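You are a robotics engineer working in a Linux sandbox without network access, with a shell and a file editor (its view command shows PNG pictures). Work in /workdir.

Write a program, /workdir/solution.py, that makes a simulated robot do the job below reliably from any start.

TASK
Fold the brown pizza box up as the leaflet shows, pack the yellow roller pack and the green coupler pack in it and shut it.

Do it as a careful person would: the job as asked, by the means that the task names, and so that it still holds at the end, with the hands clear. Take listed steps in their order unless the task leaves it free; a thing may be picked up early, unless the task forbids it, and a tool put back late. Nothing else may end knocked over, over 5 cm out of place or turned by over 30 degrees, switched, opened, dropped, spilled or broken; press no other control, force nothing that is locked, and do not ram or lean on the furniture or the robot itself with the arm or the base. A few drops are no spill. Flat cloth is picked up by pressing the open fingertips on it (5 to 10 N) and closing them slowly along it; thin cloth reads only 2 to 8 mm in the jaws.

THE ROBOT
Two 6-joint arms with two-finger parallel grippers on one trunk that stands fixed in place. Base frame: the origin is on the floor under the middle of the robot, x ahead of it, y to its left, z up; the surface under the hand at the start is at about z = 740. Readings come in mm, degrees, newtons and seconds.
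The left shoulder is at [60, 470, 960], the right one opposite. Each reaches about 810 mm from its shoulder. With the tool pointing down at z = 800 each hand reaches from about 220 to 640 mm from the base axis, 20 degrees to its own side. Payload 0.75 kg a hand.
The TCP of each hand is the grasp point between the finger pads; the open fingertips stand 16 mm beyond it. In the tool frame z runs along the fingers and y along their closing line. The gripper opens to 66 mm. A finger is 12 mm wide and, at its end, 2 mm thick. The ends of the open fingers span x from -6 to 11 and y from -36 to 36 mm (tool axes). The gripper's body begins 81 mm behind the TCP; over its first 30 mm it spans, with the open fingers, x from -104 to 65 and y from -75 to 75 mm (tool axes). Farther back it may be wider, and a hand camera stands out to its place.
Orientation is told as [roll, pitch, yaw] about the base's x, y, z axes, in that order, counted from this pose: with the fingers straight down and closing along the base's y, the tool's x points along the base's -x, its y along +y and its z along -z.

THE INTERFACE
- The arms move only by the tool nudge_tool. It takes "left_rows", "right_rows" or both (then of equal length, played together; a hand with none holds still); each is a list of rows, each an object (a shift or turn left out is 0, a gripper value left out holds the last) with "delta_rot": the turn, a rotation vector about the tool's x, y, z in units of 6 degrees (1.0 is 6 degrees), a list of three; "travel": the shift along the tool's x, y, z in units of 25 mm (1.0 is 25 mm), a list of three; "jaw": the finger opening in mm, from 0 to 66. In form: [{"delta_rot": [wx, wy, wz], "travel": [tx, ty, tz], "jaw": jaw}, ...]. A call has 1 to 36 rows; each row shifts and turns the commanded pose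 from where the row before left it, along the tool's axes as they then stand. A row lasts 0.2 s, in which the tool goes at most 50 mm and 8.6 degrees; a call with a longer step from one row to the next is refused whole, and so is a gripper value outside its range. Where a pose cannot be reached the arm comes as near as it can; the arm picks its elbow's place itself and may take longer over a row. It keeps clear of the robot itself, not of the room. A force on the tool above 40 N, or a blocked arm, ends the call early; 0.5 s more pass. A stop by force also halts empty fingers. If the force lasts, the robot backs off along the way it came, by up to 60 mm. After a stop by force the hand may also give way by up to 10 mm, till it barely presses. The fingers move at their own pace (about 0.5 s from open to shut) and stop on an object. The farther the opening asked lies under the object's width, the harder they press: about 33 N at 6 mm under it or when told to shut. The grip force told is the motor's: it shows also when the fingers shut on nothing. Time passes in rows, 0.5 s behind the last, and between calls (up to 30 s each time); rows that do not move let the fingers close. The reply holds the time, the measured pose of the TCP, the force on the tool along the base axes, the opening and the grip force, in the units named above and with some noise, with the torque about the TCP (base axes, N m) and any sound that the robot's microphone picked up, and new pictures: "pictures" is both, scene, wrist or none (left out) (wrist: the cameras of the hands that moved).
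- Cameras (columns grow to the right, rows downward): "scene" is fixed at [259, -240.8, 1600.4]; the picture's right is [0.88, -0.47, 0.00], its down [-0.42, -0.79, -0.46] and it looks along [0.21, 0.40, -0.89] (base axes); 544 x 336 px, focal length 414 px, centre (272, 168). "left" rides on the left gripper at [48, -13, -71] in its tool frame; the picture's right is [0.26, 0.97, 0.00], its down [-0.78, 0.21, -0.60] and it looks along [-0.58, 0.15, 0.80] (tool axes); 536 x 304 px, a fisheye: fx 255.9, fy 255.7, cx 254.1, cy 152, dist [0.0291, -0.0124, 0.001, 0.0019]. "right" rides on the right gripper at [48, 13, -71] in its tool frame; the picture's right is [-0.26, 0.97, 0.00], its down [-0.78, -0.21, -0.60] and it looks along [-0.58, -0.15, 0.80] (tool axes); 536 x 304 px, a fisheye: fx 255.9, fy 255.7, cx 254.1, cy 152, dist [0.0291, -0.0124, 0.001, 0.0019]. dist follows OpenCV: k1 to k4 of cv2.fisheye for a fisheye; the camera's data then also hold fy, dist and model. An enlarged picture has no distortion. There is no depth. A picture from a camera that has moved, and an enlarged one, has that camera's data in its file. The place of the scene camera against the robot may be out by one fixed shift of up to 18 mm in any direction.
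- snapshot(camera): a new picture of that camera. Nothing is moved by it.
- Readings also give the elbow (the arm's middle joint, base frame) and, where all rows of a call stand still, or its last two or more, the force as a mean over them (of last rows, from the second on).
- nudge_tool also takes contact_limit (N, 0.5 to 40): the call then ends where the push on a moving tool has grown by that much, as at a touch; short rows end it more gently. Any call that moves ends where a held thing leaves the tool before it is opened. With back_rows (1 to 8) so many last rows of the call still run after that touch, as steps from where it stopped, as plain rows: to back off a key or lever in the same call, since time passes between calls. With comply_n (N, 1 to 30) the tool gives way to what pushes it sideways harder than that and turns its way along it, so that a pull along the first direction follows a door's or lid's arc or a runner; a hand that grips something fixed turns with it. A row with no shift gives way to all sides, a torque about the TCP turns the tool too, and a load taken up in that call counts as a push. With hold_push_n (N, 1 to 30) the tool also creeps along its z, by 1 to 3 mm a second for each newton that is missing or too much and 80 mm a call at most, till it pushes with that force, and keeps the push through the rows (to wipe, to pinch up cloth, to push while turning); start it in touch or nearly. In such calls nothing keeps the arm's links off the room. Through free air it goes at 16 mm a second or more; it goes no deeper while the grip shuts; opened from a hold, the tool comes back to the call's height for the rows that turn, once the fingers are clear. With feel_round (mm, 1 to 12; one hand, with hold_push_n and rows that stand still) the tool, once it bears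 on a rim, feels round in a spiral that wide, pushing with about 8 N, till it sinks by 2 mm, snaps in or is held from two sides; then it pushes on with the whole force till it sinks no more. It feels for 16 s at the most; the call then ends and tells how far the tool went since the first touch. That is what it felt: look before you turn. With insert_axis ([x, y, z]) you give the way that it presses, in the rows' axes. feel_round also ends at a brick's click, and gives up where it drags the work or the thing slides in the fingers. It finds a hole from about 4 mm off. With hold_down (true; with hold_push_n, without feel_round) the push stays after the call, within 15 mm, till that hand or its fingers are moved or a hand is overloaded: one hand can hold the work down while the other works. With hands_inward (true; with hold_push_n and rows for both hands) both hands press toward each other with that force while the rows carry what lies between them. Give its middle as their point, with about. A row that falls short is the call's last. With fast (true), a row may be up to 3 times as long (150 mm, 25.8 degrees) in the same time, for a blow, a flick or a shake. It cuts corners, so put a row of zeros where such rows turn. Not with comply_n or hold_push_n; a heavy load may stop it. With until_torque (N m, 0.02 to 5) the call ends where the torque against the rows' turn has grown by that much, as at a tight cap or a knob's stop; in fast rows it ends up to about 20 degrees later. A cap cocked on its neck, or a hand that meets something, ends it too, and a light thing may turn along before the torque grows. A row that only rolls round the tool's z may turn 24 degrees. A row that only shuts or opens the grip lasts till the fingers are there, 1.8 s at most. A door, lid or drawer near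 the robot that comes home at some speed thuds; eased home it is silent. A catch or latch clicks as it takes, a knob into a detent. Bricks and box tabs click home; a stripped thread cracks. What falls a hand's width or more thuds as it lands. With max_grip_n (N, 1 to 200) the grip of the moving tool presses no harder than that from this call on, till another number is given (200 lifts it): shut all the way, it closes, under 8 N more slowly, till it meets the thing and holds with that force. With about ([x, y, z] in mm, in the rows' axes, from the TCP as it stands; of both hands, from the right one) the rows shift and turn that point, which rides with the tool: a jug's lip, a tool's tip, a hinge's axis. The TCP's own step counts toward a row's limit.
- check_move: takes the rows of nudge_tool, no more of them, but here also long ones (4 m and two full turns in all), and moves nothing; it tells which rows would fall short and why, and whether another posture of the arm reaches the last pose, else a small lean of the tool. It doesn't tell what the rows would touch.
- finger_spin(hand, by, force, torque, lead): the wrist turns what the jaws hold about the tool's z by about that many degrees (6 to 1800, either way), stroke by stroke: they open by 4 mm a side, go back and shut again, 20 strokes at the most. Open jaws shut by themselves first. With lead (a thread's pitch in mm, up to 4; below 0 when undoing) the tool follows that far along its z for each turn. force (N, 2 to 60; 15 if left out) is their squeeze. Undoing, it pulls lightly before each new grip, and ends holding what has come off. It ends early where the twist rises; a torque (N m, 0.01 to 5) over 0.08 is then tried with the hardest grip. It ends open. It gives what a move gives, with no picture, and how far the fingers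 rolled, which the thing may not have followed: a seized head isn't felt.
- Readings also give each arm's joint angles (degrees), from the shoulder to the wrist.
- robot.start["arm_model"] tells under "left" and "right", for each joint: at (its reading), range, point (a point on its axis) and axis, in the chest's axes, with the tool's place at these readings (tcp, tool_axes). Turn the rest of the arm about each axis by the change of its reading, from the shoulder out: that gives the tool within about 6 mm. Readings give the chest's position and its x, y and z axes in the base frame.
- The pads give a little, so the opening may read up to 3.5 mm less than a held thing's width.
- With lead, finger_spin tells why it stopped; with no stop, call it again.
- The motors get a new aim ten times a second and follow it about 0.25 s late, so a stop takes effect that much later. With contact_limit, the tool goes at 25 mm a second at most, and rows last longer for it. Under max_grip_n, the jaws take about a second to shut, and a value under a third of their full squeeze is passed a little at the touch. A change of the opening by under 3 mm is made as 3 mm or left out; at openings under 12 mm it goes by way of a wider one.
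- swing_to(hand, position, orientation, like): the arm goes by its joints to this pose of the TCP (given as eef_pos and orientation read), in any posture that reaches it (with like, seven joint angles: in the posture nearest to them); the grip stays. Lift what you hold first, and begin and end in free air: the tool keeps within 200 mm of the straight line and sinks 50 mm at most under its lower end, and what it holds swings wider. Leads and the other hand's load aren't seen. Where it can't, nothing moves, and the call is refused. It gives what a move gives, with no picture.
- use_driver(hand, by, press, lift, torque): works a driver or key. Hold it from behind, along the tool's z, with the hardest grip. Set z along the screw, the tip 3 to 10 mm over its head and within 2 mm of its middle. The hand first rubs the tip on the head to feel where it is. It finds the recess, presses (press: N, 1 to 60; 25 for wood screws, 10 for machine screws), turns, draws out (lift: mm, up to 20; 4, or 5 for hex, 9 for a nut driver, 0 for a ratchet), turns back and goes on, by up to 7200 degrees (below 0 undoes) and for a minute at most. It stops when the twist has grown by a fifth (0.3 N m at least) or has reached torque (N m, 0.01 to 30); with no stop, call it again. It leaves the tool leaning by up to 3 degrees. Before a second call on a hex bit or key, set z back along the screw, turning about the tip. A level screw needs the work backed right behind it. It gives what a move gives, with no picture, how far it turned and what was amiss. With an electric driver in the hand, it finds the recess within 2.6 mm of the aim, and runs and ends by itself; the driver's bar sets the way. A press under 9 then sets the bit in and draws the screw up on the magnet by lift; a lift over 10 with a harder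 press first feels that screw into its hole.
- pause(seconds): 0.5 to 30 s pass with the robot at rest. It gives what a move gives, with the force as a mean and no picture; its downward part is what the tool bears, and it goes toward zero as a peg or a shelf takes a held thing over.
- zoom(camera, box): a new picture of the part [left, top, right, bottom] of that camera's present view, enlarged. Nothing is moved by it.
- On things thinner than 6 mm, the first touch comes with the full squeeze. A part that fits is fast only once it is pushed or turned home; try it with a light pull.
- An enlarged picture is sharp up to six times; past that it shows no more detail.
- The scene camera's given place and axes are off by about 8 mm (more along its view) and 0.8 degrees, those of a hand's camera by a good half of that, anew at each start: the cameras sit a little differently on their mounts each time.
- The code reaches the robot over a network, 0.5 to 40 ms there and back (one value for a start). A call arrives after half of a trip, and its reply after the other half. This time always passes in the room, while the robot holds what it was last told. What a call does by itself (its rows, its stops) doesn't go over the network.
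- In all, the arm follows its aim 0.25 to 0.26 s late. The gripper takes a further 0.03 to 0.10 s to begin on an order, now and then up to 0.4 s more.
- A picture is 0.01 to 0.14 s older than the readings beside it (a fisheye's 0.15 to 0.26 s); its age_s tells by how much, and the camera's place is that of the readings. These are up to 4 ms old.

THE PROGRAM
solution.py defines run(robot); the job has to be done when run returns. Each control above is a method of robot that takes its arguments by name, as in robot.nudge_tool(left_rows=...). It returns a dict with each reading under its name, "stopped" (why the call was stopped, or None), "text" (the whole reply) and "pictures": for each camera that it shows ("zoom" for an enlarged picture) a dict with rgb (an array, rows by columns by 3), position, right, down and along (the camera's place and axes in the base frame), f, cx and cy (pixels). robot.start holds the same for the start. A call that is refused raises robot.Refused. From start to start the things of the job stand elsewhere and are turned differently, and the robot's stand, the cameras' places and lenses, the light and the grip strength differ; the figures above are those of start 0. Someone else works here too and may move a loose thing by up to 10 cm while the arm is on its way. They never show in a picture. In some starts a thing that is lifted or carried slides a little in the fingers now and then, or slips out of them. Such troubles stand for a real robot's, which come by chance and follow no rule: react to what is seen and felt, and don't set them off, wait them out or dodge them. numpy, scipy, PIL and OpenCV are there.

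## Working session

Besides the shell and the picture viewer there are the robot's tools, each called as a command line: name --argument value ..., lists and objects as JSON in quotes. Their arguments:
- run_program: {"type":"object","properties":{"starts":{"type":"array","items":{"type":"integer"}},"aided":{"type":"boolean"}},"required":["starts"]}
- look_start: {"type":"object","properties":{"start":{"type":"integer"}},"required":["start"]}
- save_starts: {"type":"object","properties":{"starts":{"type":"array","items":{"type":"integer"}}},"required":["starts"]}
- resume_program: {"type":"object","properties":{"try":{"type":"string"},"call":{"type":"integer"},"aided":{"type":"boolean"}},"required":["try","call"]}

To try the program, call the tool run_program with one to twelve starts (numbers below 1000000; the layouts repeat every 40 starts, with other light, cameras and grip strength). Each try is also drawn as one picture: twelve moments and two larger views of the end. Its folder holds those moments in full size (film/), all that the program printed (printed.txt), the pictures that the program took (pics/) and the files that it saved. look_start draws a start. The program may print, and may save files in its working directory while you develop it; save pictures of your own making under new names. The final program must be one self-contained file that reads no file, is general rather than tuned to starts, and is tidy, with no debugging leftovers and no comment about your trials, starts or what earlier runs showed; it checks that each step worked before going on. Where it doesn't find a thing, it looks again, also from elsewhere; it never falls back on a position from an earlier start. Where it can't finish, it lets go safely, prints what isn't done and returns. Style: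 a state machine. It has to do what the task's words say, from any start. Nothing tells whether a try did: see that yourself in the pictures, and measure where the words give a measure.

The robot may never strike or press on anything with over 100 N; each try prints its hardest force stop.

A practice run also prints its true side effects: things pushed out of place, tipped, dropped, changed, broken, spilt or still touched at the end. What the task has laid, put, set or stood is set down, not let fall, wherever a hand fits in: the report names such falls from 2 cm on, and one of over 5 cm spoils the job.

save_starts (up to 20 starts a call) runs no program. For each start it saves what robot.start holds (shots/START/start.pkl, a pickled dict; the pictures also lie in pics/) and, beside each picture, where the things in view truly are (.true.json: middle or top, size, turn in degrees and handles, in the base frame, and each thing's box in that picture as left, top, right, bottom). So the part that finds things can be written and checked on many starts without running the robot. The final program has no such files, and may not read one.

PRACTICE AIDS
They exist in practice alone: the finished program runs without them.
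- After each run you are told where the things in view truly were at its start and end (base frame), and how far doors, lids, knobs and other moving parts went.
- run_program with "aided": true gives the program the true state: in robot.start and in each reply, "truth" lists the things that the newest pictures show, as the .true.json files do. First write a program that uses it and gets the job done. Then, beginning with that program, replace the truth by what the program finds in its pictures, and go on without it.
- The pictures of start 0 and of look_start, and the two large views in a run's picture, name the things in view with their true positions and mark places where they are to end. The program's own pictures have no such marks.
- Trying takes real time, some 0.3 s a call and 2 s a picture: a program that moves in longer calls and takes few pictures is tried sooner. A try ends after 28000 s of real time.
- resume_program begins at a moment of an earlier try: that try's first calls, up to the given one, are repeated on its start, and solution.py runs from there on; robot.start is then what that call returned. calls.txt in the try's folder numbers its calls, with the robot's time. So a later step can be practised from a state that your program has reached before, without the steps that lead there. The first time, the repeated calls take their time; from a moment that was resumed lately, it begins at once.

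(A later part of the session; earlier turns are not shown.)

```bash
cd /workdir; ls; wc -l *.py; cat dev.py; cat kin.py; ls runs
```

```text
__pycache__
cal6.pkl
cal6b.pkl
dev.py
fitlib.py
kin.py
mont.py
pics
runs
shots
solution.py
start0
t1.py
t2.py
t3.py
t4.py
t5.py
t6.py
util.py
view
  149 dev.py
   58 fitlib.py
   39 kin.py
   15 mont.py
   21 solution.py
   21 t1.py
   46 t2.py
   40 t3.py
   42 t4.py
    9 t5.py
   14 t6.py
   25 util.py
  479 total
import numpy as np, pickle, os
from kin import *
np.set_printoptions(precision=1,suppress=True,linewidth=200)
def unit(v): v=np.asarray(v,float); return v/np.linalg.norm(v)
def frame(z,y):
    z=unit(z); y=np.asarray(y,float); y=unit(y-z*(y@z)); return np.array([np.cross(y,z),y,z]).T
LOGF=None
def log(*a):
    global LOGF
    if LOGF is None: LOGF=open('log.txt','w')
    print(*a,file=LOGF,flush=True)
class Rig:
    def __init__(s,robot):
        s.robot=robot; s.r=robot.start; s.n=0; s.rec=[]; s.T={}
        s.cmd={h:s.pose(h) for h in SIDE}; s.jaw={h:66 for h in SIDE}; s.note(robot.start,'start')
    def note(s,r,what):
        for t in r.get('truth',[]): s.T[t['name'].replace('brown pizza box ','')]=t
        s.rec.append(dict(n=s.n,what=what,cmd=dict(s.cmd),r={k:v for k,v in r.items() if k!='pictures'}))
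    def save(s): pickle.dump(s.rec,open('rec.pkl','wb'))
    def call(s,name,**k):
        r=getattr(s.robot,name)(**k); s.n+=1
        if 'left_eef_pos' in r: s.r=r
        s.note(r,name); return r
    def pose(s,h): return np.array(s.r[h+'_eef_pos']),rpy(s.r[h+'_orientation'])
    def q(s,h): return np.array(s.r[h+'_joint angles'])[[0,1,3,4,5,6]]
    def force(s,h): return np.array(s.r[h+'_contact_force'])
    def angles(s): return {n:t['now'] for n,t in s.T.items() if 'now' in t and abs(t['now'])>0.5}
    def box(s): t=s.T['brown pizza box']; return t['centre'],t['yaw'],t['tilt']
    def go(s,left=None,right=None,mm=25,deg=6,**opt):
        P={h:(w if isinstance(w,list) else [w]) for h,w in (('left',left),('right',right)) if w is not None}
        n=max(len(w) for w in P.values()); cur={h:s.cmd[h] for h in P}; seq={h:[] for h in P}
        for i in range(n):
            tg={h:P[h][min(i,len(P[h])-1)] for h in P}
            k=max(max(np.linalg.norm(tg[h][0]-cur[h][0])/mm,np.linalg.norm(logm(cur[h][1].T@tg[h][1]))/deg) for h in P); k=max(1,int(np.ceil(k-1e-6)))
            for h in P:
                w=logm(cur[h][1].T@tg[h][1]); j0=s.jaw[h]
                if len(tg[h])>2: s.jaw[h]=tg[h][2]
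                for j in range(1,k+1): seq[h].append((cur[h][0]+(tg[h][0]-cur[h][0])*j/k,cur[h][1]@expv(w*j/k),j0+(s.jaw[h]-j0)*j/k))
                cur[h]=tg[h][:2]
        N=len(next(iter(seq.values())))
        for a in range(0,N,36):
            k={}
            for h in P:
                rows=[]; p,R=s.cmd[h]
                for p2,R2,j in seq[h][a:a+36]:
                    rows.append(dict(travel=list(map(float,R.T@(p2-p)/25)),delta_rot=list(map(float,logm(R.T@R2)/6)),jaw=float(np.clip(j,0,66)))); p,R=p2,R2
                k[h+'_rows']=rows; s.cmd[h]=(p,R)
            r=s.call('nudge_tool',**k,**opt)
            extra=[l for l in r['text'].split('\n') if not l.startswith(('left_','right_','chest','time','left joints','right joints'))]
            if extra: log('  !',s.n,extra)
            if r['stopped']:
                for h in P: s.cmd[h]=s.pose(h)
                break
        return r
    def err(s,h,p,R):
        pm,Rm=s.pose(h); return p-pm,logm(R@Rm.T)
    def settle(s,h,p,R,n=3,tol=1.0,gain=1.0):
        for i in range(n):
            e,w=s.err(h,p,R)
            if np.linalg.norm(e)<tol and np.linalg.norm(w)<0.7: break
            s.go(**{h:(s.cmd[h][0]+gain*e,expv(gain*w)@s.cmd[h][1])})
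        return s.err(h,p,R)
    def grip(s,h,jaw,**k): return s.go(**{h:[(*s.cmd[h],jaw)]*3},**k)
    def snap(s,c): return s.call('snapshot',camera=c)['pictures'][c]
    def zoom(s,c,box): return s.call('zoom',camera=c,box=[float(b) for b in box])['pictures']['zoom']
    def look(s,P,half=150):
        from util import project
        pic=s.scene; u,v=project(pic,P); d=np.linalg.norm(np.asarray(P)-pic['position']); r=half*pic['f']/d
        return s.zoom('scene',[max(0,u-r*1.6),max(0,v-r),min(544,u+r*1.6),min(336,v+r)])
    def mark(s,name):
        pickle.dump(dict(cmd=s.cmd,jaw=s.jaw,scene=s.scene,T=s.T,n=s.n,x=getattr(s,'x',None)),open(f'mark_{name}.pkl','wb')); log('MARK',name,s.n)
    def restore(s,path):
        d=pickle.load(open(path,'rb')); s.cmd=d['cmd']; s.jaw=d['jaw']; s.scene=d['scene']; s.T=d['T']; s.x=d['x']
OFF={'left':np.array([0,-0.31,0.66,0.63,-1.54,-0.48]),'right':np.array([-1.6,0.02,-0.44,3.11,2.69,-1.94])}
def to_read(h,p,R):
    q=ik(h,p,R); assert q is not None,('reach',h,p)
    return fk(h,q-OFF[h])
def to_true(h,p,R): return fk(h,ik(h,p,R)+OFF[h])
class Ex(Rig):
    BO=np.array([380.7,125.8,740.]); BR=rz(-5.64)
    def w(s,h,pt,R,tip=(2.5,0,16),jaw=None):
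        "box-frame point for the tool point tip -> read pose"
        Rw=s.BR@R; p=s.BO+s.BR@np.array(pt,float)-Rw@np.array(tip,float); o=to_read(h,p,Rw)
        return o if jaw is None else (*o,jaw)
    def at(s,h,tip=(2.5,0,16)):
        p,R=to_true(h,*s.pose(h)); return s.BR.T@(p+R@np.array(tip,float)-s.BO)
    def fb(s,h): return s.BR.T@s.force(h)
    def joint(s,h,tg,**k):
        q=ik(h,*tg[:2]); q0=ik(h,*s.cmd[h]); n=max(2,int(abs(q-q0).max()/10)+1)
        return s.go(**{h:[(*fk(h,q0+(q-q0)*t),*tg[2:]) for t in np.linspace(0,1,n)[1:]]},mm=40,deg=8,**k)
    def rel(s,h,d,**k): return s.go(**{h:(s.cmd[h][0]+s.BR@np.array(d,float),s.cmd[h][1])},**k)
    def see(s,P=(0,0,20),half=130): return s.look(s.BO+s.BR@np.array(P,float),half)
    def st(s,tag,h='left',tip=(2.5,0,16)): log(s.n,tag,s.at(h,tip),'F',s.fb(h),'gap',s.r[h+'_finger_gap'],s.box(),s.angles())
def lean(az,t,yaw):
    "tool whose top leans by t toward azimuth az, yawed by yaw"
    return rz(az)@ry(t)@rz(-az)@rz(yaw)@DOWN
KP=np.array([130,265,227,30,37,10.])
def loaded(h,pose,F,tip=(2.5,0,16)):
    "commanded pose that makes the tip at this pose push with F (base frame)"
    q=ik(h,*pose[:2]); J=jac(h,q); F=np.asarray(F,float); M=np.cross(pose[1]@np.array(tip),F)
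    return (*fk(h,q+(J.T@np.r_[F,M])/1000/KP/D),*pose[2:])
def touch(g,h,tip=(2.5,0,16),n=14):
    z=g.at(h,tip)[2]; g.rel(h,(0,0,-4),mm=2); still=0
    for i in range(n):
        z=g.at(h,tip)[2]; g.rel(h,(0,0,-2),mm=2)
        if g.fb(h)[2]>5.5 and z-g.at(h,tip)[2]<0.6: break
    g.st('touch',h,tip)
def rebase(g):
    T=g.T; b=T['brown pizza box']; nom={'left side':(-91.5,0),'right side':(91.5,0),'back wall':(0,81.6),'front wall':(0,-81.6)}
    nm=[t for t in g.rec[-1]['r']['truth'] if t['name'][16:] in nom]
    A=np.array([(0,0)]+[nom[t['name'][16:]] for t in nm],float); B=np.array([b['centre'][:2]]+[t['pivot'][:2] for t in nm])
    yaw=np.angle(np.sum(((B-B.mean(0))@[1,1j])*((A-A.mean(0))@[1,1j]).conj()))/D if len(nm)>1 else b['yaw']
    o=B.mean(0)-rz(yaw)[:2,:2]@A.mean(0)
    c=np.array([380.3,126.3,0]); g.BO=c+rz(-0.72)@(np.r_[o,740]-c)+[0.4,-0.5,0]; g.BR=rz(yaw-0.72); log('box',o,yaw)
FRIC=np.array([.15,.66,.37,.2,.19,.12]); SAG=np.array([0,-.9,-.37,0,0,0])
class Fl(Ex):
    "joint level following with friction and sag fed forward; des holds read-space joints"
    def anchor(s):
        s.des={}; s.c={h:SAG.copy() for h in SIDE}; s.s={h:np.zeros(6) for h in SIDE}; s.F={h:np.zeros(6) for h in SIDE}
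        for h in SIDE:
            p=np.array([300,-250*SIDE[h],1000.]); s.call('swing_to',hand=h,position=list(p),orientation=[0,0,0]); s.cmd[h]=(p,DOWN); s.des[h]=s.qm(h)
    def qm(s,h): return ik(h,*s.pose(h))
    def mark(s,name): s.x=(s.des,s.c,s.s,s.F,s.BO,s.BR); Rig.mark(s,name)
    def restore(s,path): Rig.restore(s,path); s.des,s.c,s.s,s.F,s.BO,s.BR=s.x
    def flow(s,h,way,mm=10,deg=4,F=(0,0,0),tip=(2.5,0,16),joint=False,ff=1.0,**opt):
        way=way if isinstance(way,list) else [way]
        q=s.des[h]; Q=[q]; Jw=[s.jaw[h]]
        for w in way:
            p,R=fk(h,Q[-1]); v=logm(R.T@w[1]); q0=Q[-1]; q1=ik(h,*w[:2]); j0=Jw[-1]; j1=w[2] if len(w)>2 else j0
            n=max(1,int(np.ceil(max(np.linalg.norm(w[0]-p)/mm,np.linalg.norm(v)/deg,abs(q1-q0).max()/deg if joint else 0)-1e-3)))
            for t in np.arange(1,n+1)/n:
                Q.append(q0+(q1-q0)*t if joint else ik(h,p+(w[0]-p)*t,R@expv(v*t))); Jw.append(j0+(j1-j0)*t)
        rows=[]; F=s.BR@np.array(F,float); F0=s.F[h]
        for k in range(1,len(Q)):
            d=Q[k]-Q[k-1]; s.s[h]=np.tanh(d/max(0.02,0.06*abs(d).max()))*ff
            W=np.r_[F,np.cross(fk(h,Q[k])[1]@np.array(tip),F)]; t=min(1,k/2) if len(Q)>2 else 1; s.F[h]=F0+(W-F0)*t
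            rows.append((*fk(h,Q[k]+s.c[h]+FRIC*s.s[h]+jac(h,Q[k]).T@s.F[h]/1000/KP/D),Jw[k]))
        s.des[h]=Q[-1]
        return s.go(**{h:rows},mm=48,deg=8.4,**opt)
    def fix(s,h,n=1,tol=0.8):
        for i in range(n):
            e=s.des[h]-s.qm(h); pe=fk(h,s.des[h])[0]-s.pose(h)[0]
            if np.linalg.norm(pe)<tol: break
            sg=np.where(abs(e)>0.06,np.sign(e),s.s[h])
            same=(sg*s.s[h]>0.5); s.c[h]=s.c[h]+np.where(same|(abs(s.s[h])<0.5),0.8*e,0.5*e); s.s[h]=np.where(same,sg,0.8*sg)
            s.go(**{h:fk(h,s.des[h]+s.c[h]+FRIC*s.s[h])})
        return fk(h,s.des[h])[0]-s.pose(h)[0]
    def here(s,h): s.des[h]=s.qm(h)
    def eye(s,c='left'): s.snap(c)
import numpy as np
from scipy.spatial.transform import Rotation as Rot
D=np.pi/180
def rx(a): c,s=np.cos(a*D),np.sin(a*D); return np.array([[1,0,0],[0,c,-s],[0,s,c]])
def ry(a): c,s=np.cos(a*D),np.sin(a*D); return np.array([[c,0,s],[0,1,0],[-s,0,c]])
def rz(a): c,s=np.cos(a*D),np.sin(a*D); return np.array([[c,-s,0],[s,c,0],[0,0,1]])
DOWN=np.diag([-1.,1,-1])
def rpy(o): return rz(o[2])@ry(o[1])@rx(o[0])@DOWN
def expv(v): return Rot.from_rotvec(np.asarray(v,float)*D).as_matrix()
def logm(R): return Rot.from_matrix(R).as_rotvec()/D
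FIX=np.array([[0,0,1.],[0,1,0],[-1,0,0]])
SIDE={'left':-1,'right':1}
UP=np.array([59.55,0,300.]); FORE=300.; HAND=199.7
def shoulder(h): return np.array([60.,-470*SIDE[h],960.])
def fk(h,q,full=False):
    s=SIDE[h]; p0=shoulder(h)
    R1=rz(s*q[0]); R2=R1@ry(q[1]); p1=p0+R2@UP
    R3=R2@ry(q[2]-90); p2=p1+R3[:,0]*FORE
    R4=R3@rx(s*q[3]); R5=R4@ry(q[4]); R=R5@rx(s*q[5])@FIX
    p=p2+R[:,2]*HAND
    if not full: return p,R
    ax=np.array([[0,0,s],R1[:,1],R1[:,1],s*R3[:,0],R4[:,1],s*R5[:,0]]); pts=np.array([p0,p0,p1,p2,p2,p2])
    return p,R,ax,pts
def jac(h,q):
    p,R,ax,pts=fk(h,q,True)
    return np.vstack([np.cross(ax,p-pts).T,ax.T])
LO=np.array([-175,-104,2,-175,-105,-175.]); HI=np.array([175,70,178,175,126,175.])
def ik(h,p,R,flip=False):
    s=SIDE[h]; w=p-R[:,2]*HAND-shoulder(h)
    az=np.arctan2(w[1],w[0])/D; r=np.hypot(w[0],w[1]); d=np.hypot(r,w[2]); L=np.hypot(UP[0],UP[2])
    if d>L+FORE-0.01: return None
    a=np.arccos(np.clip((L*L+d*d-FORE**2)/(2*L*d),-1,1))/D; b=np.arccos(np.clip((L*L+FORE**2-d*d)/(2*L*FORE),-1,1))/D
    off=np.arctan2(UP[0],UP[2])/D
    q1=np.arctan2(r,w[2])/D-a-off; q2=180-b+off
    M=(rz(az)@ry(q1+q2-90)).T@R@FIX.T
    f=-1 if flip else 1
    q4=f*np.arccos(np.clip(M[0,0],-1,1))/D
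    q3=np.arctan2(f*M[1,0],-f*M[2,0])/D; q5=np.arctan2(f*M[0,1],f*M[0,2])/D
    return np.array([s*az,q1,q2,s*q3,q4,s*q5])
003_start6
004_start6
005_start6
006_start6
007_start6
008_start6
009_start6
010_start6
```

```bash
cd /workdir; cat solution.py; cat fitlib.py; cat util.py; cat mont.py; ls view
```

```text
import sys; sys.path.insert(0,'/workdir')
from dev import *
def run(robot):
    g=Fl(robot); g.restore('/workdir/runs/009_start6/mark_pressed.pkl')
    try: body(g)
    finally: g.save()
def body(g):
    h='left'
    R0=rx(-20)@lean(0,0,-90); s=np.sign(R0[0,1])
    def pose(th,gap,xb,z,y=30,a=20):
        return g.w(h,(xb,y,z),ry(-th)@rx(20-a)@R0,(2.5,-s*gap/2,16),jaw=gap)
    B=lambda gap:(2.5,-s*gap/2,16); A=lambda gap:(2.5,s*gap/2,16)
    def st(t):
        gp=g.r['left_finger_gap']; g.see((120,30,20),60); log(g.n,t,'B',g.at(h,B(gp)),'A',g.at(h,A(gp)),'F',g.fb(h),'gap',gp,g.r['left_grasp_force'],g.box(),g.angles(),g.q(h))
    g.grip(h,45,max_grip_n=11); st('shut')
    gp=g.r['left_finger_gap']; xb=g.at(h,B(gp))[0]
    g.flow(h,[(*pose(th,gp,xb,5,a=20-th*0.7)[:2],45) for th in range(0,36,5)],mm=10,deg=6.2,F=(0,0,-15),tip=B(gp)); st(35)
    g.call('pause',seconds=1); st('wait')
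    g.grip(h,66); st('open')
    g.call('pause',seconds=10); st('wait')
    g.mark('open')
from util import *
from kin import *
from scipy.optimize import least_squares, minimize
HALF=np.array([(0,-192.3),(32.5,-192.3),(34.5,-195.3),(66,-195.3),(68,-192.3),(85.6,-192.3),(88.8,-134.6),(94.7,-137.5),(131.8,-137.5),(142.4,-117.3),(142.4,-78.5),(144.5,-78.5),
 (144.5,78.5),(142.4,78.5),(142.4,117.3),(131.8,137.5),(94.7,137.5),(87.5,140.5),(96,143.5),(105,150.5),(114,160.5),(123,174),(132,191.5),(132,266),(87.5,281.5),(87.5,288),(81,288),(72,332),(0,332)])
def outline(H=HALF): return np.vstack([H,(H*[-1,1])[::-1][1:-1]])
def samples(poly,step=6,z=3):
    P=[];T=[];I=[]
    for i,(a,b) in enumerate(zip(poly,np.roll(poly,-1,0))):
        L=np.linalg.norm(b-a)
        if L<8: continue
        n=max(1,int((L-4)/step)); 
        for t in (2+(np.arange(n)+.5)/n*(L-4))/L: P.append(np.r_[a+(b-a)*t,z]); T.append(np.r_[(b-a)/L,0]); I.append((i,t))
    return np.array(P),np.array(T),np.array(I)
def interp(F,uv):
    sh=uv.shape[:-1]; m=(uv.reshape(1,-1,2)-0.5).astype(np.float32)
    if m.shape[1]>30000:
        return np.concatenate([interp(F,uv.reshape(-1,2)[i:i+30000]) for i in range(0,m.shape[1],30000)]).reshape(sh+F.shape[2:])
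    return cv2.remap(F,m[...,0],m[...,1],cv2.INTER_LINEAR,borderMode=cv2.BORDER_CONSTANT,borderValue=0).reshape(sh+F.shape[2:])
def moved(pic,x,pivot=None):
    R=expv(x[3:]); q=dict(pic)
    for k in ('right','down','along'): q[k]=R@pic[k]
    c=pic['position'] if pivot is None else pivot
    q['position']=c+R@(pic['position']-c)+x[:3]; return q
def fingermask(h):
    m=np.ones((304,536),np.uint8)
    P={'left':[[(0,118),(176,80),(184,88),(182,112),(105,280),(100,304),(0,304)],[(318,135),(329,114),(420,185),(490,195),(536,290),(536,304),(335,304)]],
       'right':[[(0,185),(60,165),(168,99),(183,122),(162,304),(0,304)],[(336,56),(536,70),(536,304),(440,304),(335,88)]]}[h]
    for p in P: cv2.fillPoly(m,[np.array(p,np.int32)],0)
    v,u=np.mgrid[:304,:536]; m[np.hypot(u-254,v-152)>275]=0
    return cv2.erode(m,np.ones((5,5),np.uint8),borderValue=0).astype(np.float32)
def edges(pic,F,M,W,T,rng):
    uv=project(pic,W); t=project(pic,W+T)-uv; t/=np.linalg.norm(t,axis=1)[:,None]; n=np.c_[t[:,1],-t[:,0]]
    o=project(pic,W+np.cross(T,[0,0,1]))-uv; n*=np.sign((n*o).sum(1))[:,None]
    s=np.arange(-rng-1,rng+1.01,0.5); pts=uv[:,None]+s[None,:,None]*n[:,None]
    v=sum(interp(F,pts+k*t[:,None]) for k in (-1,0,1))/3; ok=interp(M,pts)>0.99
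    g=v[:,:-2]-v[:,2:]; g[~(ok[:,:-2]&ok[:,2:])]=0; s=s[1:-1]
    i=np.clip(g.argmax(1),1,len(s)-2); r=np.arange(len(W)); a,b,c=g[r,i-1],g[r,i],g[r,i+1]
    d=s[i]+0.5*np.clip(0.5*(a-c)/np.minimum(a-2*b+c,-1e-6),-1,1)
    return uv+d[:,None]*n,n,(b>7)&ok[:,len(s)//2]&(a>0)&(c>0)
def fitcam(pic,h,W,T,x0=None):
    rgb=pic['rgb'].astype(np.float32); F=rgb[...,0]-rgb[...,2]; M=fingermask(h) if h in SIDE else np.ones_like(F)
    if x0 is None:
        Fb=cv2.GaussianBlur(F*M,(0,0),2.0); N=np.cross(T,[0,0,1]); best=(-1e9,)
        for a in np.arange(-7,7.1,1):
            for b in np.arange(-7,7.1,1):
                for c in (-4,0,4):
                    x=np.r_[0,0,0,a*pic['right']+b*pic['down']+c*pic['along']]; q=moved(pic,x)
                    ui,uo=project(q,W-5*N),project(q,W+5*N)
                    sc=np.sum((interp(Fb,ui)-interp(Fb,uo))*interp(M,ui)*interp(M,uo))
                    if sc>best[0]: best=(sc,x)
        x0=best[1]
    x=x0
    for rng in (9,6,4,2.5,2):
        e,n,ok=edges(moved(pic,x),cv2.GaussianBlur(F,(0,0),0.7),M,W,T,rng)
        f=lambda x: np.r_[((project(moved(pic,x),W[ok])-e[ok])*n[ok]).sum(1),x[:3]/60]
        s=least_squares(f,x,loss='cauchy',f_scale=rng/5); x=s.x
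    return x,ok,e,n,s
import json, pickle, numpy as np, cv2
from mont import mont
def project(pic,P):
    P=np.asarray(P,float); d=P-np.asarray(pic['position'])
    x=d@np.asarray(pic['right']); y=d@np.asarray(pic['down']); z=d@np.asarray(pic['along'])
    if pic.get('model')=='fisheye':
        r=np.hypot(x,y)+1e-9; th=np.arctan2(r,z); k=pic['dist']
        td=th*(1+k[0]*th**2+k[1]*th**4+k[2]*th**6+k[3]*th**8)
        return np.stack([pic['cx']+pic['f']*td*x/r,pic['cy']+pic['fy']*td*y/r],-1)
    z=np.maximum(z,1e-3)
    return np.stack([pic['cx']+pic['f']*x/z,pic['cy']+pic['f']*y/z],-1)
def ortho(pic,z,x0=0,x1=800,y0=-500,y1=650,s=2.0):
    xs=np.arange(x1,x0,-s); ys=np.arange(y1,y0,-s)
    X,Y=np.meshgrid(xs,ys,indexing='ij')
    uv=project(pic,np.stack([X,Y,np.full_like(X,z)],-1)).astype(np.float32)-0.5
    return cv2.remap(np.ascontiguousarray(pic['rgb'][...,::-1]),uv[...,0],uv[...,1],cv2.INTER_LINEAR)
def start(i): return pickle.load(open(f'/workdir/shots/{i}/start.pkl','rb'))
def truth(i):
    T={}
    for c in ['scene','left','right']:
        for t in json.load(open(f'/workdir/shots/{i}/pics/000_{c}.true.json'))['things']: T[t['name']]=t
    return T
def loadpic(path):
    p=json.load(open(path[:-4]+'.json')); p={k:(np.array(v) if isinstance(v,list) else v) for k,v in p.items()}
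    p['rgb']=cv2.imread(path)[...,::-1].copy(); return p
import sys, numpy as np, cv2
def mont(files, cols, out, scale=1.0, labels=None):
    ims=[cv2.imread(f) if isinstance(f,str) else f for f in files]
    ims=[cv2.resize(i,None,fx=scale,fy=scale,interpolation=cv2.INTER_AREA if scale<1 else cv2.INTER_CUBIC) for i in ims]
    h=max(i.shape[0] for i in ims); w=max(i.shape[1] for i in ims)
    rows=(len(ims)+cols-1)//cols
    M=np.zeros((rows*h,cols*w,3),np.uint8)
    for k,i in enumerate(ims):
        r,c=divmod(k,cols); M[r*h:r*h+i.shape[0],c*w:c*w+i.shape[1]]=i
        l=labels[k] if labels else (files[k].split('/')[-1][:-4] if isinstance(files[k],str) else str(k))
        cv2.putText(M,str(l),(c*w+3,r*h+14),cv2.FONT_HERSHEY_SIMPLEX,0.5,(0,0,0),3)
        cv2.putText(M,str(l),(c*w+3,r*h+14),cv2.FONT_HERSHEY_SIMPLEX,0.5,(0,255,255),1)
    cv2.imwrite(out,M)
if __name__=='__main__':
    mont(sys.argv[4:],int(sys.argv[2]),sys.argv[1],float(sys.argv[3]))
a.png
b.png
```

View /workdir/start0/pics/000_scene.png

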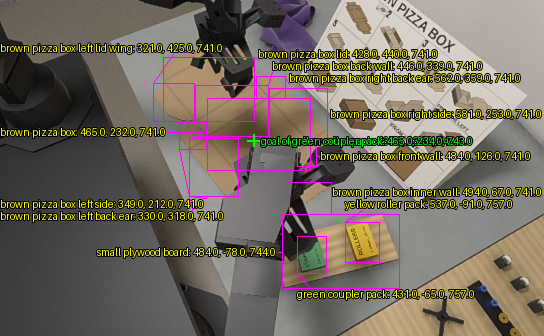

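```bash
cd /workdir; ls runs/009_start6 runs/009_start6/pics pics; cat runs/009_start6/log.txt | cut -c1-330; cat runs/009_start6/calls.txt | head -60; ls runs/003_start6/pics runs/004_start6/pics
```

```text
pics:

runs/009_start6:
calls.txt
film
film.png
log.txt
mark_lifted.pkl
mark_pressed.pkl
pics
printed.txt
rec.pkl
solution.py

runs/009_start6/pics:
000_left.json
000_left.png
000_right.json
000_right.png
000_scene.json
000_scene.png
009_zoom.json
009_zoom.png
011_zoom.json
011_zoom.png
014_zoom.json
014_zoom.png
015_left.json
015_left.png
018_zoom.json
018_zoom.png
020_zoom.json
020_zoom.png
021_left.json
021_left.png
023_zoom.json
023_zoom.png
025_zoom.json
025_zoom.png
028_zoom.json
028_zoom.png
030_zoom.json
030_zoom.png
032_zoom.json
032_zoom.png
034_zoom.json
034_zoom.png
037_zoom.json
037_zoom.png
039_zoom.json
039_zoom.png
040_left.json
040_left.png
042_zoom.json
042_zoom.png
045_zoom.json
045_zoom.png
048_zoom.json
048_zoom.png
[ 2.4 -2.5  3.4] [-1.4  1.2  1.3] [0.3 0.  2.7]
8 above B [83.8 30.1 11.2] A [149.6  29.9   8.3] F [ 8.7 -3.8 -5. ] gap 65.9 0.2 ([380.0, 126.0, 741.0], -5.0, 0) {}
10 down B [84.1 30.8  5.2] A [149.3  30.3   2.4] F [-8.8  4.  10. ] gap 65.3 0.0 ([380.0, 126.0, 741.0], -5.0, 0) {}
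12 press B [84.5 30.9  4.7] A [149.4  30.4   2.2] F [ 3.6 -1.7 15.4] gap 65.0 0.0 ([381.0, 126.0, 741.0], -5.0, 0) {}
MARK pressed 13
15 shut B [86.  31.   4.4] A [146.5  30.4   2.2] F [ 4.3 -2.2 16.3] gap 60.5 5.5 ([382.0, 126.0, 741.0], -5.0, 0) {}
17 shut B [86.  31.   4.4] A [146.5  30.4   2.2] F [ 4.8 -0.9 15.3] gap 60.5 5.8 ([382.0, 126.0, 741.0], -5.0, 0) {}
20 1 B [85.6 31.   4.7] A [145.9  30.5   6.3] F [ 8.9 -4.4  8.9] gap 60.3 6.5 ([382.0, 126.0, 741.0], -5.0, 0) {'right side': 4.3}
22 4 B [85.7 31.1  4.7] A [145.8  30.5   9.2] F [ 9.8 -4.5  6.8] gap 60.2 5.1 ([382.0, 126.0, 741.0], -5.0, 0) {'right side': 7.6}
24 8 B [85.3 31.1  4.7] A [144.7  30.6  13.1] F [ 9.7 -4.8  8.3] gap 60.0 6.7 ([382.0, 126.0, 741.0], -5.0, 0) {'right side': 12.0}
26 12 B [85.5 30.9  4.8] A [144.   30.3  17.1] F [ 9.1 -5.1  8.6] gap 59.7 5.5 ([382.0, 126.0, 741.0], -5.0, 0) {'right side': 16.5}
28 18 B [85.7 31.3  5. ] A [129.9  30.3  18.9] F [ 4.  -2.7  9.4] gap 46.4 0.1 ([382.0, 127.0, 741.0], -5.0, 0) {'right side': 2.5}
30 24 B [85.4 31.3  5.1] A [127.9  29.9  23. ] F [ 3.9 -1.4  7.8] gap 46.2 0.0 ([382.0, 127.0, 741.0], -5.0, 0) {'right side': 2.5}
32 30 B [85.1 31.3  5. ] A [125.2  30.1  27.2] F [ 4.1 -1.4  7.7] gap 45.8 0.1 ([382.0, 127.0, 741.0], -5.0, 0) {'right side': 2.5}
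34 38 B [77.7 29.1 -0.1] A [115.7  28.   24.8] F [2.3 0.  6.9] gap 45.4 0.1 ([385.0, 126.0, 741.0], -5.0, 0) {'right side': 2.5}
MARK lifted 35
37 open B [75.2 29.7  0.6] A [129.2  28.   37.3] F [-0.3  0.4  3.1] gap 65.3 0.0 ([383.0, 126.0, 741.0], -5.0, 0) {'right side': 2.5}
  ! 38 ["left hand out of reach, approached as far as the arm can: row 3 (row 3: the arm can't take that pose from this posture; short by 5.0 mm and 0.0 degrees)"]
39 away B [82.1 27.  26.8] A [135.1  25.9  65.9] F [ 6.3 -4.7 -7.9] gap 65.9 0.0 ([382.0, 126.0, 742.0], -5.0, 0) {'right side': 2.5}
41 wait B [81.9 27.3 28.3] A [135.   26.4  67.4] F [ 4.1 -3.9 -5.8] gap 65.9 0.1 ([382.0, 126.0, 742.0], -5.0, 0) {'right side': 2.5}
1 1.3 s swing_to
2 2.6 s swing_to
3 5.0 s nudge_tool
4 8.7 s nudge_tool
5 10.2 s nudge_tool
6 10.9 s nudge_tool
7 11.7 s nudge_tool
8 11.7 s zoom
9 13.1 s nudge_tool
10 13.1 s zoom
11 13.8 s nudge_tool
12 13.8 s zoom
13 13.8 s snapshot
14 19.7 s nudge_tool
15 19.7 s zoom
16 20.8 s nudge_tool
17 20.8 s zoom
18 20.9 s snapshot
19 22.5 s nudge_tool
20 22.5 s zoom
21 23.4 s nudge_tool
22 23.4 s zoom
23 25.1 s nudge_tool
24 25.1 s zoom
25 26.2 s nudge_tool
26 26.2 s zoom
27 27.5 s nudge_tool
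28 27.5 s zoom
29 28.8 s nudge_tool
30 28.8 s zoom
31 30.4 s nudge_tool
32 30.4 s zoom
33 32.9 s nudge_tool
34 32.9 s zoom
35 32.9 s snapshot
36 35.0 s nudge_tool
37 35.0 s zoom
38 36.2 s nudge_tool
39 36.2 s zoom
40 46.7 s pause
41 46.7 s zoom
runs/003_start6/pics:
000_left.json
000_left.png
000_right.json
000_right.png
000_scene.json
000_scene.png
001_zoom.json
001_zoom.png
002_zoom.json
002_zoom.png
003_zoom.json
003_zoom.png
004_zoom.json
004_zoom.png
005_zoom.json
005_zoom.png
006_zoom.json
006_zoom.png
007_zoom.json
007_zoom.png
008_zoom.json
008_zoom.png
009_zoom.json
009_zoom.png

runs/004_start6/pics:
000_left.json
000_left.png
000_right.json
000_right.png
000_scene.json
000_scene.png
055_right.json
055_right.png
056_zoom.json
056_zoom.png
057_zoom.json
057_zoom.png
```

```bash
cd /workdir; python3 mont.py view/a.png 3 1.0 runs/003_start6/pics/00[1-9]_zoom.png; python3 mont.py view/b.png 3 1.0 runs/009_start6/pics/0{14,20,25,28,30,32}_zoom.png; ls runs/005_start6/pics | grep zoom
```

```text
002_zoom.json
002_zoom.png
003_zoom.json
003_zoom.png
004_zoom.json
004_zoom.png
005_zoom.json
005_zoom.png
009_zoom.json
009_zoom.png
013_zoom.json
013_zoom.png
018_zoom.json
018_zoom.png
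021_zoom.json
021_zoom.png
025_zoom.json
025_zoom.png
028_zoom.json
028_zoom.png
```

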